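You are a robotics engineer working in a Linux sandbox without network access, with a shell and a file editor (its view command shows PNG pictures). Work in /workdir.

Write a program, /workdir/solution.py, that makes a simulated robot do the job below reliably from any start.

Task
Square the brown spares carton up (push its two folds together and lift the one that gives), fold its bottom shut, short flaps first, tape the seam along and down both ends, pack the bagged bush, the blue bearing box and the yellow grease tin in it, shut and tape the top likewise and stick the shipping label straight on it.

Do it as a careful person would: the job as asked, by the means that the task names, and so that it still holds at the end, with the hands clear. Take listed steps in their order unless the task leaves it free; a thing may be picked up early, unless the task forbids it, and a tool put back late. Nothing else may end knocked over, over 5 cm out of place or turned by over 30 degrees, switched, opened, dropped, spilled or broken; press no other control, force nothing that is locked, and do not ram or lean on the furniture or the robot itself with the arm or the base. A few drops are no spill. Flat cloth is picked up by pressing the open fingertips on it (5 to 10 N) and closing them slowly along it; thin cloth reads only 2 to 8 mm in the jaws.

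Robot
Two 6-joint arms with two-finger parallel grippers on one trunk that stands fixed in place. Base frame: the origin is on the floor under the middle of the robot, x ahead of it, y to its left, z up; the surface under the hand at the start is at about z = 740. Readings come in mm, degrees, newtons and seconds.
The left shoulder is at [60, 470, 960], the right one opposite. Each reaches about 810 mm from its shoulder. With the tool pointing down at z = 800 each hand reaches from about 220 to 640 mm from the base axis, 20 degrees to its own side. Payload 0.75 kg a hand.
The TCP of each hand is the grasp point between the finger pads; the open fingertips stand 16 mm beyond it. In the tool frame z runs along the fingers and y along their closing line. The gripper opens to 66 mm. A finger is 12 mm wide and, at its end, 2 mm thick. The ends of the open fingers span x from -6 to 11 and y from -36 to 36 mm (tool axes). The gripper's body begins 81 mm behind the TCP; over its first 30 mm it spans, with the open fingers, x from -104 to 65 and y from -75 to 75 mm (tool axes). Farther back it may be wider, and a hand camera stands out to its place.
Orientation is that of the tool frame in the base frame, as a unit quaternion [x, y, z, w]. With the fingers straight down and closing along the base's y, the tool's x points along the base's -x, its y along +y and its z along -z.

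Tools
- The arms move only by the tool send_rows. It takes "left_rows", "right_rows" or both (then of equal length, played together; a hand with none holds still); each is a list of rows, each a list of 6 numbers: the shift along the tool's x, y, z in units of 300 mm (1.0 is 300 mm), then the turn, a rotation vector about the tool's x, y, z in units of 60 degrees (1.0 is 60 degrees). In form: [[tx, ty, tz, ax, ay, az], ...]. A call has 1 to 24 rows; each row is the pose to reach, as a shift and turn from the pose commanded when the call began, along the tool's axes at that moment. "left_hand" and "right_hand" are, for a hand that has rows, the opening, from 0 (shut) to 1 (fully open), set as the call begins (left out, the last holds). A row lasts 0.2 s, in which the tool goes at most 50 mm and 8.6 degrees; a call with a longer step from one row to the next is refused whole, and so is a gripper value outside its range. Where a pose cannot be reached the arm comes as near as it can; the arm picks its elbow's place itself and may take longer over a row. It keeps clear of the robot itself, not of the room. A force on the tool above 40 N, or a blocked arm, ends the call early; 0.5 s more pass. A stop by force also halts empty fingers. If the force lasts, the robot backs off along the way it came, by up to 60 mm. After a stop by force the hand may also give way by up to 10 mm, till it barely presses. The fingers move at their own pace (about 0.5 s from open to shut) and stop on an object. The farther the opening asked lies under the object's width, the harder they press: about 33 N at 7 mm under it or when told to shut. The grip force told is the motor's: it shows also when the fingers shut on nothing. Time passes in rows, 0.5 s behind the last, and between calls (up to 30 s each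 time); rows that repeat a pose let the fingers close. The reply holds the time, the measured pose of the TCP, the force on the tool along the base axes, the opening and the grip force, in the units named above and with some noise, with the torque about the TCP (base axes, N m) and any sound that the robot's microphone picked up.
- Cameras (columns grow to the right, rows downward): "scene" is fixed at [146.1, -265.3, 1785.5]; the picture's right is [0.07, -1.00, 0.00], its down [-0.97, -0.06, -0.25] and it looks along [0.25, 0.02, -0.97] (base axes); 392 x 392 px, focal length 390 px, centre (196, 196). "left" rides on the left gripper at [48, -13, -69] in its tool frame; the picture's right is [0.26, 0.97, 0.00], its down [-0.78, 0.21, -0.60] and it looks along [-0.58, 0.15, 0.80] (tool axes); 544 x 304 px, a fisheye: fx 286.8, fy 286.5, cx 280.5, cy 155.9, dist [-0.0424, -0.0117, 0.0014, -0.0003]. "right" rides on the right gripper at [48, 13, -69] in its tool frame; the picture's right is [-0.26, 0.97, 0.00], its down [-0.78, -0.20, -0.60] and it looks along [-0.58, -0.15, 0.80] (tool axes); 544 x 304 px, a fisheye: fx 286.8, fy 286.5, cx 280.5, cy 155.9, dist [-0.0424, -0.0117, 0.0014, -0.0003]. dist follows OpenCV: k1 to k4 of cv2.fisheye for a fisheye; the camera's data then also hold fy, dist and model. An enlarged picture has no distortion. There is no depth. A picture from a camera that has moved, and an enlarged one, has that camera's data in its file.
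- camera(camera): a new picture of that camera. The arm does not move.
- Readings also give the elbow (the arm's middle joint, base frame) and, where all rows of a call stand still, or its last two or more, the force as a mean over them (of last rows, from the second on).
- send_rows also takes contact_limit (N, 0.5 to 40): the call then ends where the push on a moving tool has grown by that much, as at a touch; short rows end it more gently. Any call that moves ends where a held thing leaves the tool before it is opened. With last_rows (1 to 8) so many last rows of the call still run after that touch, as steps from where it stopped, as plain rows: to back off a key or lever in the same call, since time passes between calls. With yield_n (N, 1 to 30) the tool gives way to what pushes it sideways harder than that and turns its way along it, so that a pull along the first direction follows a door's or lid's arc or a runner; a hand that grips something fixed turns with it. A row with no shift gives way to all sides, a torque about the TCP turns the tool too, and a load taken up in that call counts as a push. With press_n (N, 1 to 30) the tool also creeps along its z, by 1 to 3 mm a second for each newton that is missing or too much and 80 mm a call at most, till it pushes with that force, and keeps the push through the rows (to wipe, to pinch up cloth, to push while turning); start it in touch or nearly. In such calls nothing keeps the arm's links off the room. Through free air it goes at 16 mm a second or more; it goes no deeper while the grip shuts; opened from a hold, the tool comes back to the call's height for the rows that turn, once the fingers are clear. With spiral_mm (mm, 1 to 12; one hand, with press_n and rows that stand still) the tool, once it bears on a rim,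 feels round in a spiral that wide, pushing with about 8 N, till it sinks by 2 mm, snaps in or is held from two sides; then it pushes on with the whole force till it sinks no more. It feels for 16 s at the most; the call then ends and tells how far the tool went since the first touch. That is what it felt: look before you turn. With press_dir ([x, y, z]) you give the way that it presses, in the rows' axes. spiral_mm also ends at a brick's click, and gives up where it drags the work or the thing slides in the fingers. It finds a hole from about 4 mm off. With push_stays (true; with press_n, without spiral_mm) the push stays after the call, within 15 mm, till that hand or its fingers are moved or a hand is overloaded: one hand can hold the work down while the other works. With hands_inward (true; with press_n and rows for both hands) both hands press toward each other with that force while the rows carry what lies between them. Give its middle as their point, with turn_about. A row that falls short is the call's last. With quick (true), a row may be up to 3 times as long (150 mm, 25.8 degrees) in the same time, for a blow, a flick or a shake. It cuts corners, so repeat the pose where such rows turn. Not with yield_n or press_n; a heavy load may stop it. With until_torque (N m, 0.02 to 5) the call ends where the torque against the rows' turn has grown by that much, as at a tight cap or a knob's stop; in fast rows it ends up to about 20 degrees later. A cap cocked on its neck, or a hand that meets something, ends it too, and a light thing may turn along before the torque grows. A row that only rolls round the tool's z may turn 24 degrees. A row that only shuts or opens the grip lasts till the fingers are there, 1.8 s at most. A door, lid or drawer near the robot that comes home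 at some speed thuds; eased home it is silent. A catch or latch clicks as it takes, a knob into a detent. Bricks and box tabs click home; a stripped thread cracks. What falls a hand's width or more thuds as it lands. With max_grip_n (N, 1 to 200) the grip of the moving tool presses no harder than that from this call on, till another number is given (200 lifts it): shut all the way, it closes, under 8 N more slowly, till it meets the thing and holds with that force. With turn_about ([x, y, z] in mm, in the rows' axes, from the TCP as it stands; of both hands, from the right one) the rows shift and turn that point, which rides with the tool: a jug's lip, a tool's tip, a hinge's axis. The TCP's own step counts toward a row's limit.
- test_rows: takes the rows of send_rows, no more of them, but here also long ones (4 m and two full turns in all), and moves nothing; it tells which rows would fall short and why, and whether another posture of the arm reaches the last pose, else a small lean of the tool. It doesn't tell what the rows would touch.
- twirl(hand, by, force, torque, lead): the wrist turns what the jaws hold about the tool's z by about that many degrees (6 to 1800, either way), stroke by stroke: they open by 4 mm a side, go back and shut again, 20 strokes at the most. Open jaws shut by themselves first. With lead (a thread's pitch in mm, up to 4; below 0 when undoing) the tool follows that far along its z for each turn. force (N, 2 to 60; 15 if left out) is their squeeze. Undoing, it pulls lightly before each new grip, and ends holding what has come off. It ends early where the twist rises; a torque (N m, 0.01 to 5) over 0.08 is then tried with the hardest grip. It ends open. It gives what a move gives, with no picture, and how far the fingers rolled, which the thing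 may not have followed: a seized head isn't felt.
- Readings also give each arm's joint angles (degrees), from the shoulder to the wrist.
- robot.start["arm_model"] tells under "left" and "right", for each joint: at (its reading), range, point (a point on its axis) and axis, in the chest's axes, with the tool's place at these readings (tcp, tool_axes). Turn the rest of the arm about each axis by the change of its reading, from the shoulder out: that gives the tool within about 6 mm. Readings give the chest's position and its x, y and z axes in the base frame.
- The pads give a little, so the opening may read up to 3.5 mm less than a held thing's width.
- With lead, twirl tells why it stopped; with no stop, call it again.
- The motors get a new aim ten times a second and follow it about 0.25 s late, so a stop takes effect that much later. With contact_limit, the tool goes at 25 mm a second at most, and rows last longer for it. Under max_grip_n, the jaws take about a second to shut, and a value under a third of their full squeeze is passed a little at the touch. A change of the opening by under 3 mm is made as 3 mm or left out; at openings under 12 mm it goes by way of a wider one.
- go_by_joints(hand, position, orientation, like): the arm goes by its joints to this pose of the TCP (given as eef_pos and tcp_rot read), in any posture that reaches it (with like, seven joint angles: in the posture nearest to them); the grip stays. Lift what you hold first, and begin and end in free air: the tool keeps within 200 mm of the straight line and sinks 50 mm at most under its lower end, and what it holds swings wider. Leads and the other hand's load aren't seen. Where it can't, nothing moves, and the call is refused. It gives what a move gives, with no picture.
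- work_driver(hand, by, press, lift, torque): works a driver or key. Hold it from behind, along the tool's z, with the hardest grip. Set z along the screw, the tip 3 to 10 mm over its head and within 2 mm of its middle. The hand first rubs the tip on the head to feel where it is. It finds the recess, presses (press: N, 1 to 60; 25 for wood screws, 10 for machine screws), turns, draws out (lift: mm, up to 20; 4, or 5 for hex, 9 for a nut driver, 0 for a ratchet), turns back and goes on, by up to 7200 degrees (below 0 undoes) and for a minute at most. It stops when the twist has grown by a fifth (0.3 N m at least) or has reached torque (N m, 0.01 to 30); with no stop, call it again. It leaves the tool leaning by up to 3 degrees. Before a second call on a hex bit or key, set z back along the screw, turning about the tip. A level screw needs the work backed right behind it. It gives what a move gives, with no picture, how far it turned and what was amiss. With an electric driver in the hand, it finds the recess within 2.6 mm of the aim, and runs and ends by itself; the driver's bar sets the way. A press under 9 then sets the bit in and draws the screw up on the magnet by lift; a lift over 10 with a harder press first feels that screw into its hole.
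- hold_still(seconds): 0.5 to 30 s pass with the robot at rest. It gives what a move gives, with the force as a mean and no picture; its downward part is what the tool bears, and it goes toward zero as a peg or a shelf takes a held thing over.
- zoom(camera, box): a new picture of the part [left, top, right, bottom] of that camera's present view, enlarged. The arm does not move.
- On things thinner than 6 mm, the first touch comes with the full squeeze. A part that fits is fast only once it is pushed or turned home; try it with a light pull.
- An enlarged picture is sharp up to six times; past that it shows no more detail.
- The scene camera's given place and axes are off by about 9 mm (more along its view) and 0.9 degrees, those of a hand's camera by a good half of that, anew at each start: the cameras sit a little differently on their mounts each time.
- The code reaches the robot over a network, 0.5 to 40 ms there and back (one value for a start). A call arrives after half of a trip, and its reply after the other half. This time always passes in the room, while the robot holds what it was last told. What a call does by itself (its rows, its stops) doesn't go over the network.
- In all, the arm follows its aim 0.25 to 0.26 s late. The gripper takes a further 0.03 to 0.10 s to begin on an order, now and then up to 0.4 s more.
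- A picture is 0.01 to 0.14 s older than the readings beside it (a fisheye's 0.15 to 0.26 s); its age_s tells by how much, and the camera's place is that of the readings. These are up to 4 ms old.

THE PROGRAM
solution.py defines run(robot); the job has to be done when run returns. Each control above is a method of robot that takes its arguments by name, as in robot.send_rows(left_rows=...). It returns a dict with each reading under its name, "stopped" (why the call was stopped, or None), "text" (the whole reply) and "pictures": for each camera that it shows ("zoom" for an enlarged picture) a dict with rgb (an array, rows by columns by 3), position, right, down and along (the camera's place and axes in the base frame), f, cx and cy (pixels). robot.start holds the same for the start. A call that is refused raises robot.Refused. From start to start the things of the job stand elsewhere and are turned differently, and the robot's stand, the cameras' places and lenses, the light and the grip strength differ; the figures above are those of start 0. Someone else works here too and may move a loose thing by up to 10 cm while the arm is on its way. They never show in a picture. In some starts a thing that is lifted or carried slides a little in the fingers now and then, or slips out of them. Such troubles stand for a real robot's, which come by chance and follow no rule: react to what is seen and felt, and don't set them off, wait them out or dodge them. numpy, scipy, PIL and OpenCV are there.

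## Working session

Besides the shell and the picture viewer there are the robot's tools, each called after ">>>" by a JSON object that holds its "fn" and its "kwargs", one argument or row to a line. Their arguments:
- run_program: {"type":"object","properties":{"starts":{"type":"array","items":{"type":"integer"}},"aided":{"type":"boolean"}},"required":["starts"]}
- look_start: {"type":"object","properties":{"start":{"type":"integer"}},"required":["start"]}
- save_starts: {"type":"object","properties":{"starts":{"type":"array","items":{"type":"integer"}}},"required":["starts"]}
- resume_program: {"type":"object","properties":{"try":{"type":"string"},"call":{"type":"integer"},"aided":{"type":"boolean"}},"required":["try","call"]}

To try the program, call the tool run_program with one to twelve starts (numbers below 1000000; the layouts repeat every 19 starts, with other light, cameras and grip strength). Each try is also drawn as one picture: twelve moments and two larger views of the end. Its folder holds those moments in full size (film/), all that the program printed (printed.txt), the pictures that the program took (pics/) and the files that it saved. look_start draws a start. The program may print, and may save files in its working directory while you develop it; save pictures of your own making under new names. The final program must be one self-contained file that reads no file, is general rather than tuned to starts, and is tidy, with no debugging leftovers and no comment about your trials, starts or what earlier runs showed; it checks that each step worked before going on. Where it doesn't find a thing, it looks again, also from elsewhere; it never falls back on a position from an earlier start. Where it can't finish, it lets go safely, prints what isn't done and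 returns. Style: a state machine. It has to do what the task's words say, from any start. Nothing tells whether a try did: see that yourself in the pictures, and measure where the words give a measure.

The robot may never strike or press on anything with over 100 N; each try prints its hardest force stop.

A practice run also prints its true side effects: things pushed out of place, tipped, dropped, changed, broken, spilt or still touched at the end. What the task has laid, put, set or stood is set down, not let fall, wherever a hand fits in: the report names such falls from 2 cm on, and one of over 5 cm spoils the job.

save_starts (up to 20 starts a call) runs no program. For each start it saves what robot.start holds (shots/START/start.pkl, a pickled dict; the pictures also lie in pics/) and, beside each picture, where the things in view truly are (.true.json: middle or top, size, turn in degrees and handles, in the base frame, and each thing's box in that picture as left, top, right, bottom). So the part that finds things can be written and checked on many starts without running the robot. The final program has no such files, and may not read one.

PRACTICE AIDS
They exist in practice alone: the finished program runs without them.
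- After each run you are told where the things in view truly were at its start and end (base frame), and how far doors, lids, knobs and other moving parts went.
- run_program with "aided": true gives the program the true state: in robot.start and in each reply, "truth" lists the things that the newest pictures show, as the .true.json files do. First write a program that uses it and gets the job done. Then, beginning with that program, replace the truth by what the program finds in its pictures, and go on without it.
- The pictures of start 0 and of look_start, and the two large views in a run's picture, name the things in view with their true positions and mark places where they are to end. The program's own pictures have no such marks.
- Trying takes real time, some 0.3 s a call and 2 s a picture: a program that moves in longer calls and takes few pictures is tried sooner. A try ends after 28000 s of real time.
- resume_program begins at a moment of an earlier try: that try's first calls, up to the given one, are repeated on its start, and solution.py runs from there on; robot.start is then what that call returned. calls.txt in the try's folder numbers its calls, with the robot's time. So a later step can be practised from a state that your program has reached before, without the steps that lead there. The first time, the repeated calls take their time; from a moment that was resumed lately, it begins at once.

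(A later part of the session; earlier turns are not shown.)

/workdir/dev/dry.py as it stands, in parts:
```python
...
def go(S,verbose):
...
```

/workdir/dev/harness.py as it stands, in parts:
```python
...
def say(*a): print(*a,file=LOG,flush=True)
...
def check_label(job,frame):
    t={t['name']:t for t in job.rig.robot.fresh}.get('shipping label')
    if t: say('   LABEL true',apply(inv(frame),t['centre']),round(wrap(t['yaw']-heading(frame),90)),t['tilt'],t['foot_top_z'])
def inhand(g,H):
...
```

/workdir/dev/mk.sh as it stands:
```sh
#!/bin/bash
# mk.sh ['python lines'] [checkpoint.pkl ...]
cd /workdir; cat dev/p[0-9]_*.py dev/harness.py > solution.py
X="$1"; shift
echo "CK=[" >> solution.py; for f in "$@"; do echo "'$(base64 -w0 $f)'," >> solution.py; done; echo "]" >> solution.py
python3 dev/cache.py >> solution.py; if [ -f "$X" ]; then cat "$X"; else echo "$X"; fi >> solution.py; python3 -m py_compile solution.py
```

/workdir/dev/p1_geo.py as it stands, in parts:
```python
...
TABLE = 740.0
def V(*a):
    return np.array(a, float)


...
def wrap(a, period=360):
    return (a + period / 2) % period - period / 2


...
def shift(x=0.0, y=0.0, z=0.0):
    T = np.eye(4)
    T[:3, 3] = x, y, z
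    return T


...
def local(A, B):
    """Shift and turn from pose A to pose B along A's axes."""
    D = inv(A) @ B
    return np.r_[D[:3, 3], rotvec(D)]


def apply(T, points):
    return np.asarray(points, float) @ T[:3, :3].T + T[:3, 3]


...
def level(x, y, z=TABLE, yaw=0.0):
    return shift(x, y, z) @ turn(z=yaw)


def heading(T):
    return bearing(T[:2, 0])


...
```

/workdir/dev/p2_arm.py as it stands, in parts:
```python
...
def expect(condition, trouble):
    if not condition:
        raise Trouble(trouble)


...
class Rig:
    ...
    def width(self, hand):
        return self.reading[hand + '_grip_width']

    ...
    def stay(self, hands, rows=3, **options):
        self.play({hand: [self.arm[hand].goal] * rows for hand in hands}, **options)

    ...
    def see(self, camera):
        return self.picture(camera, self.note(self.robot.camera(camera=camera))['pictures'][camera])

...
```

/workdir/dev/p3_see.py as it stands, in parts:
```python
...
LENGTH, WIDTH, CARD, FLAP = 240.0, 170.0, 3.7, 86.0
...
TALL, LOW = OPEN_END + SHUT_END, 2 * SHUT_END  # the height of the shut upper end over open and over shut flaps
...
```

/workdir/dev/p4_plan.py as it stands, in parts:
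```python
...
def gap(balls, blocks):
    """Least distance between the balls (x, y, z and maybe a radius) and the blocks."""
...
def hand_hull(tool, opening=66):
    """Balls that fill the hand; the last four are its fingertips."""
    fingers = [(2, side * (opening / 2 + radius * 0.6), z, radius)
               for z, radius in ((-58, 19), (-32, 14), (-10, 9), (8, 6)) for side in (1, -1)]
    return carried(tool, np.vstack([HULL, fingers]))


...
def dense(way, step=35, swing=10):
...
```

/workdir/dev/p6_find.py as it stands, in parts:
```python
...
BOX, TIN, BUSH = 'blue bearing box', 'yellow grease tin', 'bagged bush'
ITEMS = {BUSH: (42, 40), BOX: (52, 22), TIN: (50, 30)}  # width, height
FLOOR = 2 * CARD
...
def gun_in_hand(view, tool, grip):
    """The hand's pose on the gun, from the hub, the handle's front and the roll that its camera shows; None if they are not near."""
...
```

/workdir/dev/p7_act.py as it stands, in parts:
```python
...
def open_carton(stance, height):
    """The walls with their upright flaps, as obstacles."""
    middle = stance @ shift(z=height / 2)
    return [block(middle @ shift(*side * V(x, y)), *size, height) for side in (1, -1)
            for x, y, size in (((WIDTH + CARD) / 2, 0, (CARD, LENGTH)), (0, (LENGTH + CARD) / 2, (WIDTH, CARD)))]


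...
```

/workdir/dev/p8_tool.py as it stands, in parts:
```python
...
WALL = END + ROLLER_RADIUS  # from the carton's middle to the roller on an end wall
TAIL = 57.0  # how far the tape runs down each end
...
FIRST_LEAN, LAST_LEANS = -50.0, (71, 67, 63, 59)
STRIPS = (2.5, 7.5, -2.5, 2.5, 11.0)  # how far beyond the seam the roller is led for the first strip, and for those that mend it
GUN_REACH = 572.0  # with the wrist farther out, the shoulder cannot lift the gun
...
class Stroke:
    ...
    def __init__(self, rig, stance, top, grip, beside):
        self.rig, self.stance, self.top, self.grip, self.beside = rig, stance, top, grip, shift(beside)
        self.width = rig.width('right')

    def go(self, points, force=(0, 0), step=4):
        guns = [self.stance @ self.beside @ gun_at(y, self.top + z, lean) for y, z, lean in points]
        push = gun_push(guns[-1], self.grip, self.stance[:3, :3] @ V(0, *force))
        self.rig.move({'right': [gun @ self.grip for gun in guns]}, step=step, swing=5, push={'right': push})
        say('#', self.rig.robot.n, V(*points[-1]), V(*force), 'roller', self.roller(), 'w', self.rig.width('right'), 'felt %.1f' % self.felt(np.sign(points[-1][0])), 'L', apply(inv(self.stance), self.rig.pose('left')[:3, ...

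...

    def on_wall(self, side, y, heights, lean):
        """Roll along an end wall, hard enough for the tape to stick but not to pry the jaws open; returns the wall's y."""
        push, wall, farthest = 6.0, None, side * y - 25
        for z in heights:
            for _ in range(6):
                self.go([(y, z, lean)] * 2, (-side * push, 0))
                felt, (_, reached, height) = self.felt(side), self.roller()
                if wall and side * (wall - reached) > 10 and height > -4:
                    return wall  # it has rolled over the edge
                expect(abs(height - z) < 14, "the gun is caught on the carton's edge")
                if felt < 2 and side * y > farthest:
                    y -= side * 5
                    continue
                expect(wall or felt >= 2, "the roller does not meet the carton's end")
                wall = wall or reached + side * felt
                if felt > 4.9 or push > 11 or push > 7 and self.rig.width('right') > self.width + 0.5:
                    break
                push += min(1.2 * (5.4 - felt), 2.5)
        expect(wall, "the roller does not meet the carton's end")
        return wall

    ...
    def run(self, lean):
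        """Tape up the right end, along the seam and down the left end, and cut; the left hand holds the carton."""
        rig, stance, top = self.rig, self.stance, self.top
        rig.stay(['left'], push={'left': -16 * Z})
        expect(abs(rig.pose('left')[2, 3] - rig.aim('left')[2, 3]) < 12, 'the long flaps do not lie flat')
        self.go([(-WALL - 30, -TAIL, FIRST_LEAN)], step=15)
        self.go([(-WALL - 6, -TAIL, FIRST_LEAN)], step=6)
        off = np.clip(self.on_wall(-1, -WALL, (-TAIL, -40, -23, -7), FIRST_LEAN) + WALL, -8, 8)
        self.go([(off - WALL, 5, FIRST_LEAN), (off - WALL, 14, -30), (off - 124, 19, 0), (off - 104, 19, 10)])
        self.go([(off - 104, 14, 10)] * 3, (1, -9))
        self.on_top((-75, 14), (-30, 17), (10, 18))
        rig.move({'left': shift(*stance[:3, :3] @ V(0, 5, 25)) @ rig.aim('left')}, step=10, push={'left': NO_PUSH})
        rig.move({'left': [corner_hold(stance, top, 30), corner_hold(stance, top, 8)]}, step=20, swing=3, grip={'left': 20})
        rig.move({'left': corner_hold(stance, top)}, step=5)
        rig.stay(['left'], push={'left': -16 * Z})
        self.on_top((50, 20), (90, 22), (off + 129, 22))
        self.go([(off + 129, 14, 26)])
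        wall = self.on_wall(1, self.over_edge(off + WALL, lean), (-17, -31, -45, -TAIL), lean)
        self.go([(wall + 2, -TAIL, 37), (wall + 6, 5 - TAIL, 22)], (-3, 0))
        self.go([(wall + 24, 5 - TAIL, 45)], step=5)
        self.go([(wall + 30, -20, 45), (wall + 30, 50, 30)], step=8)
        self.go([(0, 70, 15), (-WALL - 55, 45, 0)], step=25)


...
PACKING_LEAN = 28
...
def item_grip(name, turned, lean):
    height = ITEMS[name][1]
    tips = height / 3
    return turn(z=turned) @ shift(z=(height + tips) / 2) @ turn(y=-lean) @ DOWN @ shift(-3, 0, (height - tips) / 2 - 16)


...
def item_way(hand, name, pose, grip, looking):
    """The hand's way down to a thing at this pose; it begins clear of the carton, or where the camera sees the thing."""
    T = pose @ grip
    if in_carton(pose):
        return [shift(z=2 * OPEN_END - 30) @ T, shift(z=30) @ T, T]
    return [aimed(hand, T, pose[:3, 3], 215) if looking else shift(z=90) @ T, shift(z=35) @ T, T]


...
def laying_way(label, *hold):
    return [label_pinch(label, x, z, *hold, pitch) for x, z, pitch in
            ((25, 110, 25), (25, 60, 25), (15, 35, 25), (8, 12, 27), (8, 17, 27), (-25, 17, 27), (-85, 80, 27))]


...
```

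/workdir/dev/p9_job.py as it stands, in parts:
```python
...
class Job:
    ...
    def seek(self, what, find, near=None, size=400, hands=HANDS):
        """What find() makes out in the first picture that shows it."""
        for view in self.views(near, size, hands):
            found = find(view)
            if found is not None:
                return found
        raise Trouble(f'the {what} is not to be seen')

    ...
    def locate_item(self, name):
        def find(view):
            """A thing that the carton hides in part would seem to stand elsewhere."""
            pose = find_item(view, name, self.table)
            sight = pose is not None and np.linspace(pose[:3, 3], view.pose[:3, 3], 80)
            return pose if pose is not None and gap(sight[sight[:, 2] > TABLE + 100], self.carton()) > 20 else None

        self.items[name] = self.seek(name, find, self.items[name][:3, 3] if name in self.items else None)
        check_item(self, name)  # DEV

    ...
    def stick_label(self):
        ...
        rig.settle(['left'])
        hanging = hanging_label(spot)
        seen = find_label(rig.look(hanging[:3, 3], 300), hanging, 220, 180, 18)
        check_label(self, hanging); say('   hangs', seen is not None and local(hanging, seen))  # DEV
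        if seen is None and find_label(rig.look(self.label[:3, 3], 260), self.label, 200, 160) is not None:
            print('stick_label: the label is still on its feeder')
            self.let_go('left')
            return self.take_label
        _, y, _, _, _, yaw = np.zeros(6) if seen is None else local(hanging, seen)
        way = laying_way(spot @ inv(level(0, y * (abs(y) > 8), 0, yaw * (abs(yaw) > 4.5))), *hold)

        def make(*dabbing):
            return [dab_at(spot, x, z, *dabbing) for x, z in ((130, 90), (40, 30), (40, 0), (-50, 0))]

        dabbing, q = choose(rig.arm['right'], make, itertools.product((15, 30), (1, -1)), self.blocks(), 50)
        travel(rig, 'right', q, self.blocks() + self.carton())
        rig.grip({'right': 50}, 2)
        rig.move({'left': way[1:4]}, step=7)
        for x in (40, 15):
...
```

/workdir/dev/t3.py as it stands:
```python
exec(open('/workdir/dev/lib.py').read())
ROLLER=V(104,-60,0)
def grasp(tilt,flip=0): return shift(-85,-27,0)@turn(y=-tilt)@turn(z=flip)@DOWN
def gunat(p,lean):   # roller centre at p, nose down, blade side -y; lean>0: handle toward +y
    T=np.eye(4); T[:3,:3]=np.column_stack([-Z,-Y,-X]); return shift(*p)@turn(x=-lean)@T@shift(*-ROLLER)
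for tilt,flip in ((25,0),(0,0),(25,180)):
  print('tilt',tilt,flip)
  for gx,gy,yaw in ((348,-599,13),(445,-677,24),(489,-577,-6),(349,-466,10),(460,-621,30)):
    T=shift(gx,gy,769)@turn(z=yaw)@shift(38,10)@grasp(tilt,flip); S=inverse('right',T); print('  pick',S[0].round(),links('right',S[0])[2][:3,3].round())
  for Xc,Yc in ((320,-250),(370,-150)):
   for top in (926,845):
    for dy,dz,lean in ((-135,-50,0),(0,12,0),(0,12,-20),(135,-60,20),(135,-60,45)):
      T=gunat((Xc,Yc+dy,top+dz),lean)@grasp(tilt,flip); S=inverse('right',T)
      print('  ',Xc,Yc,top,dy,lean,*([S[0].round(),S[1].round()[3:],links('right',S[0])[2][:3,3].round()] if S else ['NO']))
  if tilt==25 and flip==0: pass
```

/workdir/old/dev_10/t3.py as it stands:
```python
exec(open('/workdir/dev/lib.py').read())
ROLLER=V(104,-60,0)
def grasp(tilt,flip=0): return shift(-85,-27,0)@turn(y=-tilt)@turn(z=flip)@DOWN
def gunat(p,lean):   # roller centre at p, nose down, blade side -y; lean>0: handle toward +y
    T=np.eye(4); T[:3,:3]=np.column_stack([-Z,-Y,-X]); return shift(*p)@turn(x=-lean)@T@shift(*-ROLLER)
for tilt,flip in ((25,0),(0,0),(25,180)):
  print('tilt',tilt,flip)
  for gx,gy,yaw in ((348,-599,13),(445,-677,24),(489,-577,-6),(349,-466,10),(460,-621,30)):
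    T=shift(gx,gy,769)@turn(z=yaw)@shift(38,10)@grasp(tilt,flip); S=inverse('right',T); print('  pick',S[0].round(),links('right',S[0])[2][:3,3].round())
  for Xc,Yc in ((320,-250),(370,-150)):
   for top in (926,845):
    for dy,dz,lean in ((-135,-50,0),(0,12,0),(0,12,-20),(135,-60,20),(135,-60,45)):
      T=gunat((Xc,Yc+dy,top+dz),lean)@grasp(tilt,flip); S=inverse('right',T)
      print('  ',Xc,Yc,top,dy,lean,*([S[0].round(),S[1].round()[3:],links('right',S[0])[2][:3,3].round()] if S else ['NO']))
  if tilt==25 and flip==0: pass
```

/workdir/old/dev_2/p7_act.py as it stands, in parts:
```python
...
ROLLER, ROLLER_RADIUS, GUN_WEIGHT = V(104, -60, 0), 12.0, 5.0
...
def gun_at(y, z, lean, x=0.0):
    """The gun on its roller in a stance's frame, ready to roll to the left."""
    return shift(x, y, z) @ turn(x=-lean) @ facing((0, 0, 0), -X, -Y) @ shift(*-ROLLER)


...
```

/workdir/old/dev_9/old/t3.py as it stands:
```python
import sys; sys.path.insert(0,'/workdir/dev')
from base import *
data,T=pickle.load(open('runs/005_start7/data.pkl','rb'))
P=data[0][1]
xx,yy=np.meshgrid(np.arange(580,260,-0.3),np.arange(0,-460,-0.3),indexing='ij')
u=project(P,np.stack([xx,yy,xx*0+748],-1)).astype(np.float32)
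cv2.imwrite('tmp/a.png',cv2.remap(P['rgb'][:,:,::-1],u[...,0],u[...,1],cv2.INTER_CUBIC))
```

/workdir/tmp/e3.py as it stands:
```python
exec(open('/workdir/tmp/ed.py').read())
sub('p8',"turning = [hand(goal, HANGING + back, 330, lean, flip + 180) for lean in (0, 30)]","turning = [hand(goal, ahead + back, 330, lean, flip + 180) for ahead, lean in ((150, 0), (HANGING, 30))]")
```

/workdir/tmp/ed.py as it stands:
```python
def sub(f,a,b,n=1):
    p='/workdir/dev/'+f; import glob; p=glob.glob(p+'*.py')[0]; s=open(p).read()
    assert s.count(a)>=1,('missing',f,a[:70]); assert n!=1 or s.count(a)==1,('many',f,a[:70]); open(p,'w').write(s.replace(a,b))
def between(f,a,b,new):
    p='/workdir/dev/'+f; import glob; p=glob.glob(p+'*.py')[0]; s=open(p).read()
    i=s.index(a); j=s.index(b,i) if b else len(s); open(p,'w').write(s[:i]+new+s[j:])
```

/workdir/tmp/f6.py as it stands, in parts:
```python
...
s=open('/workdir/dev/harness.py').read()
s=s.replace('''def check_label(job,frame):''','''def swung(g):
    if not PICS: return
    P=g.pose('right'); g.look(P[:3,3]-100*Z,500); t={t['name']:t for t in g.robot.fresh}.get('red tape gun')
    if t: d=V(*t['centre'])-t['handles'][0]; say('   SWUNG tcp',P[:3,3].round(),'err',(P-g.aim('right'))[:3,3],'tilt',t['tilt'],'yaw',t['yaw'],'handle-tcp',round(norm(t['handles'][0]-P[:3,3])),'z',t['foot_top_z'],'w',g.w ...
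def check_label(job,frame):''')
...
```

```bash
cd /workdir; sed -n '1,22p;108,173p' dev/p6_find.py; cat tmp/ih3.py; cat tmp/ih2.py | head -40; ls runs | grep -E "^09[4-9]" | tr '\n' ' '
```

```text
# ---------------------------------------------------------------- finding things
# A stance is a pose on the table under the standing carton's middle: x across the seam, y along it to the left.
# The pose of a thing to pack lies under its middle, the label's in its middle with x away from the robot.
# The gun's lies in its roll's middle: x runs to the roller's end, z is up while it lies on the table.

BOX, TIN, BUSH = 'blue bearing box', 'yellow grease tin', 'bagged bush'
ITEMS = {BUSH: (42, 40), BOX: (52, 22), TIN: (50, 30)}  # width, height
FLOOR = 2 * CARD
# their places in the carton: clear of the short flaps' sweep, and turned so that the hand has the most room between the walls
BERTHS = {BUSH: level(-28, 31, FLOOR, 127.5), BOX: level(30, 0, FLOOR, 315), TIN: level(-28, -36, FLOOR, 232.5)}
LABEL, FEEDER_HEIGHT = V(114, 76), 75.0
GUN_LEVEL, GUN_MIDDLE = TABLE + 29, V(-30, -10, 0)
GUN_HUB, GUN_ROLL = drum_faces(35.8, 23.4, 24.2), drum_faces(53.1, -24, 24.6)
GUN_BAR = box_faces((-189, -37.5, -14), (-61.3, -16.5, 13.5))
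GUN_RED = {True: np.vstack([GUN_HUB, GUN_BAR]), False: np.vstack([-GUN_HUB, GUN_BAR])}  # as seen from above, or not
GUN_HANDLE = V(-125, -27, 0)
# how the gun may lie: as it should, on its back, and on either edge
GUN_RESTS = [shift(z=z) @ turn(y=-pitch) @ turn(x=roll) for z, pitch, roll in ((29, 0, 0), (29.4, 3.8, 180), (53, 21.2, -90), (59.4, 6.7, 90))]
ROOM = shift(450, -250, 0), 760, 1400  # where the table may be: middle, length, width

    """The thing's pose in the open carton; None if it is not seen there."""
    points = grid(stance @ shift(z=FLOOR + 0.75 * ITEMS[name][1]), WIDTH, LENGTH, 3)
    own, blue = (share_in(view.at(points, colour), 0, 21, 3) for colour in ({BUSH: 'pale', BOX: 'blue', TIN: 'yellow'}[name], 'blue'))
    score = own * (blue < 0.01) - 0.3 if name == BUSH else own
    best = points.reshape(-1, 3)[score.argmax()]
    spot = points[(score > score.max() - 0.1) & (norm(points - best, axis=2) < 30)].mean(0)
    return level(*spot[:2], TABLE + FLOOR, heading(stance @ BERTHS[name])) if score.max() > 0.2 else None


def spot_red(view, table):
    """The middle of what is red on the table, as the tape gun is; None if nothing is."""
    points = grid(shift(z=GUN_LEVEL + 15) @ ROOM[0], *ROOM[1:], 6)
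    parts = [points[part] for part in patches(opened((view.at(points, 'red') > 0.5) & (inside(table, points) > 0), 2)) if part.sum() > 20]
    return np.vstack([part for part in parts if norm(part.mean(0) - parts[0].mean(0)) < 200]).mean(0) if parts else None


def lies_flat(gun):
    return gun[2, 2] > 0.9


def find_gun(view, table):
    """The gun's pose, in the rest that fits its colours and their outlines best; None if none fits."""
    marks = V(*[GUN_HANDLE + x * X for x in range(-56, 57, 16)], *[V(cos(a), sin(a), 0) * 44 for a in range(30, 151, 30)])
    red, roll = view.outline(['red'], ['mat', 'tape', 'yellow'], 200), view.outline(['tape'], ['mat'], 50)

    def misses(pose):
        return np.r_[view.misses(red, pose, GUN_RED[apply(inv(pose), view.pose[:3, 3])[2] > 0]), view.misses(roll, pose, GUN_ROLL)]

    best = 1.35, None
    for rest in GUN_RESTS:
        handle = apply(rest, GUN_HANDLE)
        seat, spots = shift(*-handle[:2]) @ rest, grid(shift(z=TABLE) @ ROOM[0], *ROOM[1:], 6).reshape(-1, 3)
        spots = spots[(view.at(spots + handle[2] * Z, 'red') > 0.5) & (inside(table, spots) > -120)]
        if len(spots) > 10:
            points = spots[:, None, None] + V(*(apply(turn(z=yaw) @ seat, marks) for yaw in range(0, 360, 5)))
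            score = np.dstack([view.at(points[:, :, :8], 'red'), view.at(points[:, :, 8:], 'tape', 'yellow', 'red')]).mean(2)
            spot, yaw = np.unravel_index(score.argmax(), score.shape)
            start = level(*spots[spot], 5 * yaw)
            change, _, share = robust_fit(lambda v: misses(start @ level(*v[:2], 0, v[2]) @ seat) - v[3], (10, 10, 6, 0.7))
            say('      rest %.2f %.2f' % (score.max(), share))  # DEV
            merit = score.max() + share + 0.1 * lies_flat(rest)
            if merit > best[0]:
                best = merit, start @ level(*change[:2], 0, change[2]) @ seat
    return best[1]


def gun_in_hand(view, tool, grip):
    """The hand's pose on the gun, from the hub, the handle's front and the roll that its camera shows; None if they are not near."""
    def fit(swivel, widest):
        start = grip @ turn(y=swivel)
        change, _, share = robust_fit(lambda v: np.concatenate([view.misses(rays, tool @ small(v) @ inv(start), shape) for rays, shape in parts]),
                                      (4, 2.5, 3, 0.5, 5, 0.5), widest)
        return share, start @ inv(small(change))

    ground = opened(view.mask('mat', 'pale'))
    fingers = opened(view.image.max(2) < 0.42 * np.median(view.image[ground, 1] if ground.any() else 100))
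    shiny = view.edges(grown(ground, 7) & ~grown(fingers | opened(view.mask('red')), 9))
    outlines = ((view.outline(['red'], most=3000), GUN_HUB, 80), (view.outline(['red'], ['tape', 'card'], 3000), GUN_BAR, 30),
                (view.outline(['tape', 'card'], ['mat', 'pale'], 3000), GUN_ROLL, 60), (shiny, GUN_ROLL, 160))
    parts = [(rays[np.abs(view.misses(rays, tool @ inv(grip), shape)) < 45][:most], shape) for rays, shape, most in outlines]
    if sum(len(rays) for rays, _ in parts[:3]) < 50:
        return None
    share, found = max([fit(0, 30)] + [fit(swivel, 4) for swivel in range(-3, 10, 3)], key=lambda entry: entry[0])
    return found if share > 0.22 else None


exec(open('/workdir/tmp/ih2.py').read())
def edges(view,least=0.035,sig=1.3):
    image=cv2.GaussianBlur(np.log(view.image+6).astype(np.float32),(0,0),sig)
    gy,gx=np.gradient(image,axis=(0,1)); (gyy,gxy),gxx=np.gradient(gy,axis=(0,1)),np.gradient(gx,axis=1)
    bend=(gx*gx*gxx+2*gx*gy*gxy+gy*gy*gyy).sum(2)
    return view.rays(crossings(bend,np.sqrt((gx*gx+gy*gy).sum(2))>least,20000))
def draw(v,tool,grip,shapes,rays,tag=''):
    im=cv2.resize(v.rgb[:,:,::-1],None,fx=2,fy=2); im=np.clip(im.astype(float)*1.3,0,255).astype(np.uint8)
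    yy,xx=np.mgrid[0:304:1.,0:544:1.]; R=v.rays(np.dstack([xx,yy]).reshape(-1,2)+.5)
    for p in v.project(apply(v.pose,rays*100)): im[min(int(p[1]*2),607),min(int(p[0]*2),1087)]=(0,255,255)
    for sh,col in zip(shapes,((0,255,0),(255,255,0),(255,0,255),(255,0,0),(0,0,255))):
        m=v.misses(R,tool@inv(grip),sh).reshape(304,544)
        for p in crossings(m,np.abs(m)<5,5000): im[min(int(p[1]*2),607),min(int(p[0]*2),1087)]=col
    cv2.putText(im,tag,(5,590),0,0.7,(255,0,255),2)
    return im[:,:860]
import os; os.environ['OMP_NUM_THREADS']='1'
exec(open('/workdir/dev/lib.py').read())
S=pickle.load(open('/workdir/tmp/inhand2.pkl','rb'))
def err(s,grip):
    G=s[3]@inv(grip); a=apply(inv(G),s[5])-V(-38,-10,0); b=apply(inv(G),s[6])-V(-131.4,-27,0)
    return a+(a-b)*1.5
def total(s,grip): return -err(s,grip)[2]+s[8]
NOSE_SHAPE=np.vstack([apply(shift(*ROLLER),drum_faces(12.3,-24,24)),V([[[20,-49,-24],[104,-47.7,-24],[104,-47.7,24],[20,-49,24]]])[0]])
def drawz(s,g,rays=()):
    v=load(s[4]); G=s[3]@inv(g); c=v.project(apply(G,V(80,-45,0))); n=v.rgb.shape[0]
    yy,xx=np.mgrid[0:n:1.,0:n:1.]; R=v.rays(np.dstack([xx,yy]).reshape(-1,2)+.5)
    im=cv2.resize(v.rgb[:,:,::-1],None,fx=2,fy=2)
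    m=v.misses(R,G,NOSE_SHAPE).reshape(n,n)
    for p in crossings(m,np.abs(m)<5,5000): im[min(int(p[1]*2),2*n-1),min(int(p[0]*2),2*n-1)]=(255,255,0)
    for p in v.project(apply(v.pose,np.reshape(rays,(-1,3))*100)): cv2.circle(im,(int(p[0]*2),int(p[1]*2)),1,(0,0,255),-1)
    im=cv2.getRectSubPix(im,(300,300),tuple(2*c)); cv2.putText(im,'%s %d %.0f'%(s[0][-7:],s[1],total(s,g)),(3,14),0,0.5,(255,0,255),2); return im
def mont(ims,cols=6):
    ims=ims+[ims[0]*0]*(-len(ims)%cols); cv2.imwrite('/workdir/tmp/a.png',np.vstack([np.hstack(ims[i:i+cols]) for i in range(0,len(ims),cols)]))
094_start1 094_start135 094_start26 094_start29 094_start31 094_start34 094_start37 094_start8 095_start31 096_start1 096_start34 097_start1 097_start135 097_start29 097_start34 097_start8 098_start34 098_start38 098_start41 098_start42 098_start44 098_start47 098_start50 098_start52 098_start55 099_start34 
```

```bash
cd /workdir; python3 tmp/t3.py | grep 098_ | grep -v start34 | cut -c5-120; sed -n '/^def crease_short_flap/,/^def /p' dev/p7_act.py; sed -n '/^def open_carton/,/^def /p' dev/p*.py | head -20
```

```text
start38   2 piv   5.4 ih -17.0 se -1.0 | R x -17.5 f 5.3   0 | T -15.7   1 | L x -19.2 f 5.3/5.5 p 6.0 l59   0
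start41   1 piv   2.6 ih -10.8 se  1.3 | R x  -8.1 f 5.3 100 | T  -8.7 100 | L x -10.2 f 5.2/5.5 p 6.0 l71 100
start52   2 piv   2.5 ih  -5.8 se -2.0 | R x  -5.1 f 6.2 100 | T  -4.5 100 | L x  -9.6 f 4.9/5.2 p 6.0 l59  90
start44   2 piv   0.9 ih  -2.6 se -1.0 | R x  -3.7 f 5.2 100 | T  -0.5 100 | L x  -4.1 f 5.2/5.6 p 6.2 l59 100
start42   2 piv   4.1 ih   0.5 se -3.5 | R x  -3.6 f 6.1 100 | T  -0.8 100 | L x  -3.0 f 4.1/5.2 p 7.0 l67  90
start52   1 piv   0.6 ih  -2.8 se -1.1 | R x  -3.4 f 5.1 100 | T  -2.6 100 | L x  -3.6 f 5.1/5.9 p 6.0 l71 100
start47   1 piv  -0.9 ih  -6.5 se  3.8 | R x  -0.9 f 4.9 100 | T  -0.3 100 | L x  -2.9 f 5.0/5.2 p 9.4 l71 100
start38   1 piv  -2.3 ih  -0.7 se -1.3 | R x  -0.5 f 5.0 100 | T  -2.8 100 | L x  -3.6 f 4.6/5.2 p 9.4 l71 100
start47   2 piv  -0.7 ih  -7.2 se  3.9 | R x  -0.1 f 4.9 100 | T  -1.4 100 | L x -10.0 f 5.4/5.5 p 6.0 l63 100
start55   1 piv   1.8 ih  -7.3 se  6.8 | R x   0.4 f 5.0 100 | T   0.6 100 | L x   0.8 f 4.2/4.4 p 7.4 l71 100
start41   2 piv  -1.7 ih  -1.2 se  1.8 | R x   0.6 f 5.7 100 | T   2.0 100 | L x  -0.5 f 4.8/5.0 p 6.9 l67 100
start44   1 piv  -1.9 ih   1.3 se -1.0 | R x   0.8 f 5.4 100 | T   2.1 100 | L x   0.7 f 4.8/5.1 p 8.5 l71 100
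start50   1 piv  10.8 ih   4.0 se -2.3 | R x   3.3 f 4.0 100 | T   3.7 100 | L x   3.9 f 5.0/5.2 p 7.5 l59 100
start38   3 piv  -0.3 ih  -3.7 se -1.1 | R x   4.0 f 5.4 100 | T   3.2 100 | L x  -2.4 f 3.6/4.3 p 7.9 l67 100
start42   1 piv   1.0 ih   6.7 se -2.5 | R x   4.9 f 5.3 100 | T   5.7 100 | L x   4.7 f 4.2/5.0 p 9.0 l71 100
def crease_short_flap(rig, stance, top, side, blocks):
    """Pinch a short flap against its wall with the right hand, so that it springs back only to level."""
    def pose(inner, opening, flip):
        return stance @ tips_at(V(0, inner[1] + side * (opening / 2 + 1), inner[2]), -Z, flip * Y)

    def make(flip):
        points = [short_flap(side, top, fold, 54)[0] for fold in (35, 50, 70, 90)]
        way = [pose(point, 66, flip) for point in [points[0] + 35 * Z] + points[1:]]
        way += [pose(V(0, side * (END + room - opening - 1), top - 2 * CARD - depth), opening, flip)
                for opening, room, depth in ((66, 4, 15), (48, 3, 26), (30, 1, 28), (11, 0, 28))]
        return way + [way[-2], shift(z=140) @ way[-2]]

    option, q = choose(rig.arm['right'], make, [(1,), (-1,)], blocks)
    way = make(*option)
    travel(rig, 'right', q, blocks + [carton_block(stance, top + 33)] + upright_flaps(stance, top))
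    rig.grip({'right': 66}, 2)
    rig.move({'right': way[1:5]}, step=10, push={'right': -5 * Z})
    show(rig, 'down', ['right'])  # DEV
    for T, opening, force in zip(way[5:8], (48, 30, 0), (5, 2, 0)):
        with suppress(Trouble):  # a flap that gives in the jaws counts as a lost load
            rig.move({'right': T}, step=6, grip={'right': opening}, push={'right': -force * Z})
    if rig.width('right') > 12:
        rig.grip({'right': 0})
    show(rig, 'pinch', ['right'])  # DEV
    pinched = rig.width('right')
    rig.move({'right': way[8:]}, step=20, grip={'right': 40})
    expect(4.5 < pinched < 13, 'the short flap was not pinched to its wall')


def fold_long_flaps(rig, stance, top, blocks):
def open_carton(stance, height):
    """The walls with their upright flaps, as obstacles."""
    middle = stance @ shift(z=height / 2)
    return [block(middle @ shift(*side * V(x, y)), *size, height) for side in (1, -1)
            for x, y, size in (((WIDTH + CARD) / 2, 0, (CARD, LENGTH)), (0, (LENGTH + CARD) / 2, (WIDTH, CARD)))]


def work_room(stance):
```

```bash
cd /workdir; grep -h -A1 "PACKED" runs/098_start*/log.txt | grep ITEM | cut -c1-90 | head -30; cat > tmp/t14.py <<'EOF'
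exec(open('/workdir/dev/lib.py').read())
S=level(370,-185,TABLE,30)
walls=open_carton(S,LOW+FLAP-CARD)
def clear(name,x,y,h):
    pose=S@level(x,y,FLOOR,h); way=item_way('right',name,pose,item_grip(name,0,PACKING_LEAN),False)
    return min(gap(hand_hull(T,ITEMS[name][0]+8),walls) for T in dense(way))
for name in ITEMS:
    print(name)
    for x,y in ((30,0),(36,0),(-28,31),(-28,25),(-28,38),(-28,42),(-28,-36),(-28,-40),(-34,40),(-22,40)):
        c={h:clear(name,x,y,h) for h in np.arange(0,360,7.5)}
        print('  ',x,y,[(h,round(c[h],1)) for h in sorted(c,key=c.get)[::-1][:4]])
EOF
python3 tmp/t14.py | sed 's/np.float64//g'
```

```text
   ITEM bagged [ 316. -181.] err [ 0.1 -0.3] 0 z [743.0, 788.0] tilt 7
   ITEM blue b [ 370. -186.] err [-3.5 -8.7] 1 z [744.0, 769.0] tilt 3
   ITEM yellow [ 340. -230.] err [0.6 0.6] 0 z [742.0, 781.0] tilt 8
   ITEM bagged [ 314. -178.] err [-0.4  1.2] 0 z [742.0, 791.0] tilt 8
   ITEM blue b [ 375. -183.] err [-4.4 -5.6] 1 z [744.0, 769.0] tilt 3
   ITEM yellow [ 348. -241.] err [ 7.4 -1.1] 0 z [747.0, 777.0] tilt 0
   ITEM bagged [ 350. -184.] err [ 4.  -0.4] 0 z [743.0, 789.0] tilt 7
   ITEM blue b [ 420. -178.] err [11.3  0.1] 0 z [743.0, 769.0] tilt 3
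   ITEM yellow [ 385. -238.] err [10.8  0.7] 0 z [747.0, 777.0] tilt 0
   ITEM bagged [ 354. -176.] err [-0.3 -3.6] 0 z [743.0, 790.0] tilt 8
   ITEM blue b [ 413. -178.] err [ -4.7 -12.2] 0 z [744.0, 769.0] tilt 3
   ITEM yellow [ 379. -228.] err [-1.9 -2.4] 0 z [743.0, 781.0] tilt 8
   ITEM bagged [ 313. -177.] err [ 0.2 -0.9] 0 z [743.0, 790.0] tilt 8
   ITEM blue b [ 390. -176.] err [ 8.9 -2.4] 0 z [744.0, 769.0] tilt 3
   ITEM yellow [ 342. -230.] err [-0.1  1. ] 0 z [743.0, 780.0] tilt 8
   ITEM bagged [ 313. -173.] err [3.4 2.8] 0 z [742.0, 791.0] tilt 9
   ITEM blue b [ 370. -173.] err [-7.1  6.4] 0 z [743.0, 769.0] tilt 3
   ITEM yellow [ 343. -226.] err [3.  4.1] 0 z [742.0, 781.0] tilt 7
   ITEM bagged [ 279. -191.] err [-2.2  0.7] 0 z [747.0, 787.0] tilt 0
   ITEM blue b [ 402. -167.] err [-11.6   3.1] 1 z [743.0, 769.0] tilt 3
   ITEM bagged [ 348. -175.] err [-0.7 -1.2] 0 z [742.0, 790.0] tilt 8
   ITEM yellow [ 377. -224.] err [-0.5  1.8] 0 z [743.0, 781.0] tilt 8
   ITEM bagged [ 315. -163.] err [5.9 4.6] 0 z [747.0, 787.0] tilt 0
   ITEM blue b [ 390. -178.] err [13.3  2.4] 0 z [744.0, 770.0] tilt 3
   ITEM yellow [ 342. -228.] err [6.7 5.7] 0 z [742.0, 781.0] tilt 8
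bagged bush
   30 0 [((45.0), (15.3)), ((315.0), (15.3)), ((52.5), (13.8)), ((307.5), (13.8))]
   36 0 [((315.0), (9.3)), ((45.0), (9.3)), ((322.5), (7.9)), ((37.5), (7.9))]
   -28 31 [((127.5), (15.8)), ((135.0), (14.9)), ((142.5), (7.9)), ((120.0), (7.2))]
   -28 25 [((127.5), (15.8)), ((135.0), (14.9)), ((142.5), (7.9)), ((120.0), (7.2))]
   -28 38 [((127.5), (15.8)), ((135.0), (14.9)), ((142.5), (7.9)), ((120.0), (7.2))]
   -28 42 [((127.5), (15.8)), ((135.0), (14.9)), ((142.5), (7.9)), ((120.0), (7.2))]
   -28 -36 [((232.5), (15.8)), ((225.0), (14.9)), ((217.5), (7.9)), ((240.0), (7.2))]
   -28 -40 [((232.5), (15.8)), ((225.0), (14.9)), ((217.5), (7.9)), ((240.0), (7.2))]
   -34 40 [((135.0), (11.3)), ((142.5), (9.9)), ((127.5), (9.8)), ((150.0), (7.2))]
   -22 40 [((120.0), (13.2)), ((127.5), (12.7)), ((135.0), (9.6)), ((112.5), (5.1))]
blue bearing box
   30 0 [((315.0), (12.4)), ((45.0), (12.4)), ((52.5), (9.3)), ((307.5), (9.3))]
   36 0 [((315.0), (11.3)), ((45.0), (11.3)), ((37.5), (10.2)), ((322.5), (10.2))]
   -28 31 [((127.5), (17.0)), ((135.0), (10.5)), ((120.0), (8.6)), ((142.5), (2.8))]
   -28 25 [((127.5), (17.0)), ((135.0), (10.5)), ((120.0), (8.6)), ((142.5), (2.8))]
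   -28 38 [((127.5), (17.0)), ((135.0), (10.5)), ((120.0), (8.6)), ((142.5), (2.8))]
   -28 42 [((127.5), (17.0)), ((135.0), (10.5)), ((120.0), (8.6)), ((142.5), (2.8))]
   -28 -36 [((232.5), (17.0)), ((225.0), (10.5)), ((240.0), (8.6)), ((217.5), (2.8))]
   -28 -40 [((232.5), (17.0)), ((225.0), (10.5)), ((240.0), (8.6)), ((217.5), (2.8))]
   -34 40 [((135.0), (13.3)), ((127.5), (11.6)), ((142.5), (8.4)), ((120.0), (2.6))]
   -22 40 [((120.0), (12.1)), ((127.5), (11.0)), ((112.5), (6.2)), ((135.0), (4.9))]
yellow grease tin
   30 0 [((315.0), (14.2)), ((45.0), (14.2)), ((307.5), (11.3)), ((52.5), (11.3))]
   36 0 [((45.0), (10.4)), ((315.0), (10.4)), ((322.5), (9.2)), ((37.5), (9.2))]
   -28 31 [((127.5), (16.8)), ((135.0), (12.4)), ((120.0), (8.0)), ((142.5), (5.0))]
   -28 25 [((127.5), (16.8)), ((135.0), (12.4)), ((120.0), (8.0)), ((142.5), (5.0))]
   -28 38 [((127.5), (16.8)), ((135.0), (12.4)), ((120.0), (8.0)), ((142.5), (5.0))]
   -28 42 [((127.5), (16.8)), ((135.0), (12.4)), ((120.0), (8.0)), ((142.5), (5.0))]
   -28 -36 [((232.5), (16.8)), ((225.0), (12.4)), ((240.0), (8.0)), ((217.5), (5.0))]
   -28 -40 [((232.5), (16.8)), ((225.0), (12.4)), ((240.0), (8.0)), ((217.5), (5.0))]
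   -34 40 [((135.0), (12.4)), ((127.5), (10.8)), ((142.5), (10.4)), ((150.0), (4.3))]
   -22 40 [((120.0), (12.7)), ((127.5), (11.7)), ((135.0), (6.9)), ((112.5), (5.7))]
```

```bash
cd /workdir; for f in runs/0[89]*/log.txt; do if grep -q "hangs" $f; then echo "$(echo $f | cut -d/ -f2) $(grep -E 'LABEL plan' $f | tail -1 | cut -c11-) | $(grep -B1 '   hangs' $f | tail -2 | sed -e 's/LABEL true//' -e 's/  */ /g' -e 's/\[[0-9.]*, [0-9.]*\]//' | tr '\n' ' ') | $(grep -E '^LABEL \[' $f | tail -1 | sed 's/  */ /g' | awk '{print $NF}') | $(grep 'LABEL true' $f | tail -1 | sed -e 's/LABEL true//' -e 's/  */ /g' -e 's/\[[0-9.]*, [0-9.]*\]//')"; fi; done | cut -c1-170 | tail -32
```

```text
091_start130  186 -1 -24 49 41 |  [-0.2 6.4 1.6] 4 38   hangs False  | 94.1] |  [47. -7.6 -4. ] 4 0 
091_start135  99 1 0 37 -41 |  [-0.5 -0.1 2.6] 1 39   hangs False  | 90.9] |  [-34.9 -6.3 -4. ] 2 0 
091_start26  78 1 0 25 -41 |  [-3.4 3.3 -6.2] 0 39   hangs [ 1.5 0.5 -0. -0. -0. 0.6]  | ] |  [-38.5 0.1 -3. ] 0 0 
091_start30  130 1 -36 37 41 |  [6.7 6.1 4.6] 4 39   hangs [ 7.6 3.3 0. -0. -0. 4.3]  | 92.7] |  [ 46.8 -15.9 -4. ] 3 0 
094_start1  113 1 0 25 -41 |  [-2.4 5.7 1. ] 0 39   hangs [-2. 5. 0. -0. 0. 1.]  | 90.5] |  [-33.8 -4.8 -4. ] 0 0 
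094_start135  96 1 0 37 -41 |  [-0.2 4.1 1.6] 2 39   hangs False  | ] |  [-32.7 -5.9 -4. ] 1 0 
094_start26  91 1 0 37 -41 |  [-6.9 2.9 -2.6] 0 39   hangs [ 3.5 -0.2 -0. -0. -0. 0.8]  | ] |  [-38.4 2.4 -4. ] 1 0 
094_start34  80 1 -36 25 -41 |  [-3.1 4.1 -2.1] 4 39   hangs [-0. 1.9 -0. -0. -0. 3.7]  | 93.7] |  [-34.5 -1.1 -4. ] 5 0 
094_start37  51 1 -24 25 41 |  [ 1.9 -3.4 -1.9] 1 39   hangs [ 0.5 -1.1 -0. 0. 0. 2.3]  | 90.3] |  [36.4 -4. -4. ] 0 0 
094_start8  99 1 0 37 -41 |  [-1.2 5.1 2. ] -1 39   hangs [ 4.2 8.4 0. 0. -0. 2.6]  | ] |  [-44. -5.3 -4. ] -1 0 
098_start38  165 1 -24 37 -41 |  [4.9 2.6 5.6] 3 39   hangs [11.6 4.9 0. -0. 0. 4.2]  | 93.6] |  [-36.4 -11.2 -3. ] 3 0 
098_start41  82 1 -36 25 -41 |  [0.3 7.3 3.3] 1 39   hangs [ 9. 8.8 0. 0. -0. 1.5]  | 92.7] |  [-42.7 -3.1 -4. ] 3 0 
098_start42  71 1 -36 25 -41 |  [-5.3 1.1 2.6] 1 39   hangs [ 2.5 -5.6 -0. 0. -0. 7.3]  | 84.3] |  [-40.7 0.8 -4. ] -5 0 
098_start44  114 1 -12 37 -41 |  [-0.6 -1. -1.4] 3 39   hangs [-2.2 -1.4 0. 0. -0. 4.1]  | 93.3] |  [-39.8 -4.4 -4. ] 3 0 
098_start47  97 1 0 37 -41 |  [-2.2 -5.5 2.5] 0 39   hangs [ 1.5 2.2 -0. 0. -0. 1.6]  | 91.1] |  [-41.8 -6.4 -4. ] 1 0 
098_start52  97 1 -36 25 -41 |  [0.4 1.7 0.8] 2 39   hangs [ 3.5 -0.1 0. -0. -0. 1.9]  | 93.8] |  [-39.1 -5.4 -4. ] 3 0 
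```

```bash
cd /workdir; cat > tmp/e1.py <<'EOF'
exec(open('/workdir/tmp/ed.py').read())
sub('p6',"""# their places in the carton: clear of the short flaps' sweep, and turned so that the hand has the most room between the walls
BERTHS = {BUSH: level(-28, 31, FLOOR, 127.5), BOX: level(30, 0, FLOOR, 315), TIN: level(-28, -36, FLOOR, 232.5)}""",
"""# their places in the carton: the tallest farthest from the short flaps' sweep, and turned so that the hand has room between the walls
BERTHS = {BUSH: level(30, 0, FLOOR, 315), BOX: level(-28, 37, FLOOR, 127.5), TIN: level(-28, -36, FLOOR, 232.5)}""")
sub('p7',"""    expect(4.5 < pinched < 13, 'the short flap was not pinched to its wall')""",
"""    expect(4.5 < pinched < (30 if top == LOW else 13), 'the short flap was not pinched to its wall')  # the contents may stop it early""")
sub('p9',"""        self.items[name] = self.seek(name, find, self.items[name][:3, 3] if name in self.items else None)
""","""        known = self.items.get(name)
        seen = self.seek(name, find, None if known is None else known[:3, 3])
        if known is None or norm((seen - known)[:3, 3]) > 12 or name == BOX and abs(wrap(heading(seen) - heading(known), 90)) > 10:
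            self.items[name] = seen  # else what a look from close by has shown still holds
""")
sub('p9',"""        _, y, _, _, _, yaw = np.zeros(6) if seen is None else local(hanging, seen)
        way = laying_way(spot @ inv(level(0, y * (abs(y) > 8), 0, yaw * (abs(yaw) > 4.5))), *hold)
""","""        twist = -hold[1] / 12  # jaws that come from aside twist the label a little; only a plain difference from that is believed
        _, y, _, _, _, yaw = V(0, 0, 0, 0, 0, twist) if seen is None else local(hanging, seen)
        way = laying_way(spot @ inv(level(0, y * (abs(y) > 8), 0, yaw if abs(yaw - twist) > 6 else twist)), *hold)
""")
sub('p8',"""STRIPS = (2.5, 7.5, -2.5, 2.5, 11.0)""","""STRIPS = (2.0, 7.0, -3.0, 2.0, 10.0)""")
sub('p8',"""self.top, self.grip, self.beside = rig, stance, top, grip, shift(beside)""","""self.top, self.grip, self.beside = rig, stance, top, grip, beside""")
sub('p8',"""        guns = [self.stance @ self.beside @ gun_at(y, self.top + z, lean) for y, z, lean in points]
""","""        \"\"\"The more the gun leans, the more it hangs back toward the robot.\"\"\"
        guns = [self.stance @ shift(self.beside + abs(lean) / 25) @ gun_at(y, self.top + z, lean) for y, z, lean in points]
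""")
sub('p8',"""    def on_wall(self, side, y, heights, lean):""","""    def allow_for_swivel(self):
        \"\"\"Where the jaws were pried, the gun may have swivelled in them: see how far, and lead it aside by as much.\"\"\"
        self.rig.stay(['right'], 1)
        seen = gun_in_hand(self.rig.see('right'), self.rig.pose('right'), self.grip)
        say('   swivel', seen is not None and (apply(self.grip @ inv(seen), ROLLER) - ROLLER, local(self.grip, seen)))  # DEV
        if seen is not None:
            self.beside += np.clip(0.85 * apply(self.grip @ inv(seen), ROLLER)[2], -22, 0)

    def on_wall(self, side, y, heights, lean):""")
sub('p8',"""        self.go([(off - WALL, 5, FIRST_LEAN), (off - WALL, 14, -30), (off - 124, 19, 0), (off - 104, 19, 10)])
""","""        lateral(self, 'first')  # DEV
        pried = rig.width('right') > self.width + 0.3
        self.go([(off - WALL, 5, FIRST_LEAN), (off - WALL, 14, -30), (off - 124, 19, 0), (off - 104, 19, 10)])
        if pried:
            self.allow_for_swivel()
            self.go([(off - 104, 19, 10)] * 2)
""")
sub('p8',"""        self.go([(off + 129, 14, 26)])
""","""        lateral(self, 'top')  # DEV
        self.go([(off + 129, 14, 26)])
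""")
sub('p8',"""        self.go([(wall + 2, -TAIL, 37),""","""        lateral(self, 'last')  # DEV
        self.go([(wall + 2, -TAIL, 37),""")
EOF
python3 tmp/e1.py; cat >> dev/harness.py <<'EOF'
def lateral(s,tag):
    g=s.rig
    if not PICS or not g.robot.truth: return
    g.see('right'); T=g.robot.truth; t=T['red tape gun']; c=T['brown spares carton']
    S=level(*c['centre'][:2],TABLE,c['yaw']+90)@shift(86.85*(1 if s.top>150 else -1)); a,b=V(*t['centre']),V(*t['handles'][0])
    say('   LATERAL',tag,'%.1f'%apply(inv(S),a+(a-b)*1.5)[0],'tilt',t['tilt'])
EOF
sed -n '/def stay/,/def grip/p;/def see/,/def look/p' dev/p2_arm.py; sed -n '/^def fold_short_flaps/,/^def crease/p' dev/p7_act.py; cat dev/dry.py | head -30; dev/mk.sh 'CACHE=False'; timeout 570 python3 dev/dry.py all 2>&1 | grep -E "END|TROUBLE|Error" | cut -c1-160
```

```text
    def stay(self, hands, rows=3, **options):
        self.play({hand: [self.arm[hand].goal] * rows for hand in hands}, **options)

    def settle(self, hands, within=1.5, tries=2):
        """Take up what the soft joints still lack."""
        for _ in range(tries):
            late = [hand for hand in hands if norm(local(self.pose(hand), self.aim(hand))[:3]) > within]
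            if not late:
                break
            for arm in (self.arm[hand] for hand in late):
                lack = arm.goal - arm.read
                arm.way = np.where(np.abs(lack) > 0.15, np.sign(lack), arm.way)
                arm.trim = np.clip(arm.trim + 0.8 * lack, -3, 3)
            self.stay(late, 2)

    def grip(self, openings, rows=4, **options):
    def see(self, camera):
        return self.picture(camera, self.note(self.robot.camera(camera=camera))['pictures'][camera])

    def look(self, point, size):
def fold_short_flaps(rig, stance, top, blocks):
    """Lay both short flaps over at once, so that their pushes cancel."""
    ways = {}
    rig.grip(dict.fromkeys(HANDS, 30), 2)
    for hand, side in SIDE.items():
        def make(lean, flip):
            points = [short_flap(side, top, fold, 70 - fold / 20)[0] + V(0, side * 5 * cos(fold), 5 * sin(lean) * sin(fold))
                      for fold in (-15, 10, 30, 50, 70, 90)]
            way = [stance @ tips_at(point, V(0, -side * sin(lean), -cos(lean)), flip * side * X) for point in points]
            return [shift(z=50) @ way[0]] + way + way[-2:1:-1] + [shift(*stance[:3, 1] * side * 30 + Z * 70) @ way[2]]

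        option, q = choose(rig.arm[hand], make, [(30, 1), (40, 1), (50, 1), (15, -1), (25, -1), (35, -1)], blocks, 30)
        ways[hand] = make(*option)
        travel(rig, hand, q, blocks + [carton_block(stance, top + FLAP)])

    def push(fold, force):
        return {hand: force * stance[:3, :3] @ short_flap(side, top, fold, 0)[1] for hand, side in SIDE.items()}

    rig.move({hand: ways[hand][1] for hand in HANDS})
    rig.move({hand: ways[hand][2] for hand in HANDS}, step=12, push=push(10, 3))
    rig.move({hand: ways[hand][3:7] for hand in HANDS}, step=13, push=push(90, 4.5))
    show(rig, 'shorts')  # DEV
    rig.move({hand: ways[hand][7:] for hand in HANDS}, step=30, push=push(0, 0))


def crease_short_flap(rig, stance, top, side, blocks):
# dry.py start[,start..] [v] : solution.py against a kinematic mock and a make-believe world
import sys,pickle,os,numpy as np,json
os.environ['OMP_NUM_THREADS']='1'
def go(S,verbose):
    os.makedirs(f'/workdir/tmp/dry{S}',exist_ok=True); os.chdir(f'/workdir/tmp/dry{S}')
    ns={'__name__':'x'}; exec(compile(open('/workdir/solution.py').read(),'solution.py','exec'),ns); globals().update({k:v for k,v in ns.items() if k!='__name__'})
    st=pickle.load(open(f'/workdir/shots/{S}/start.pkl','rb')); T=pickle.load(open('/workdir/dev/layouts.pkl','rb'))[S]
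    c=T['brown spares carton']; W=dict(place=V(*c['centre'][:2],c['yaw']+90))
    def rel(n,d,yaw): return T.get(n) or dict(centre=[W['place'][0]+d[0],W['place'][1]+d[1]],yaw=yaw)
    g=rel('red tape gun',(29,-421),10); W['gun']=level(*g['centre'][:2],GUN_LEVEL,g['yaw'])@shift(38,10)
    l=T['shipping label']; Lb=level(*l['centre'],l['yaw']+90)
    lf=rel('carton leaflet',(389,-105),-90); LF=level(*lf['centre'][:2],TABLE,lf['yaw']+90)
    for n in ITEMS: W[n]=level(*T[n]['centre'][:2],TABLE,wrap(T[n]['yaw'],90)*(n==BOX))
    class Mock:
        class Refused(Exception): pass
        def __init__(s): s.start=st; s.t=0; s.q={h:np.delete(V(*st[h+'_joint angles']),2) for h in HANDS}; s.n=0; s.w={h:66 for h in HANDS}
        def rep(s,**k):
            r={'t':s.t,'stopped':None,'text':'','pictures':dict(st['pictures'],zoom=st['pictures']['scene'])}; s.n+=1
            for h in HANDS:
                r[h+'_joint angles']=np.insert(s.q[h]+sag(s.q[h]),2,0).tolist(); r[h+'_force']=[0,0,0]; r[h+'_torque']=[0,0,0]; r[h+'_grip_width']=s.w[h]; r[h+'_eef_pos']=forward(h,s.q[h])[:3,3]
            return r
        def send_rows(s,**k):
            for h in HANDS:
                if h+'_hand' in k: s.w[h]=66*k[h+'_hand']
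                if h+'_rows' in k:
                    T0=forward(h,s.q[h]); n=len(k[h+'_rows'])
                    for r in k[h+'_rows']:
                        qs=inverse(h,T0@small(V(*r)*np.repeat([300,60],3)))
                        q=min(qs,key=lambda q:np.abs(q-s.q[h]).sum())
                        if np.abs(q-s.q[h]).max()>25: ns['say']('BIG STEP',s.n,h,s.q[h].round(),q.round())
END t 806 calls 497 [] {}
END t 849 calls 532 [] {}
END t 883 calls 562 [] {}
END t 888 calls 568 [] {}
END t 847 calls 537 [] {}
END t 811 calls 501 [] {}
END t 834 calls 519 [] {}
END t 804 calls 497 [] {}
END t 840 calls 518 [] {}
END t 807 calls 498 [] {}
END t 869 calls 538 [] {}
END t 912 calls 567 [] {}
END t 908 calls 590 [] {}
END t 805 calls 498 [] {}
END t 826 calls 513 [] {}
END t 915 calls 589 [] {}
END t 821 calls 514 [] {}
END t 838 calls 517 [] {}
END t 886 calls 566 [] {}
```

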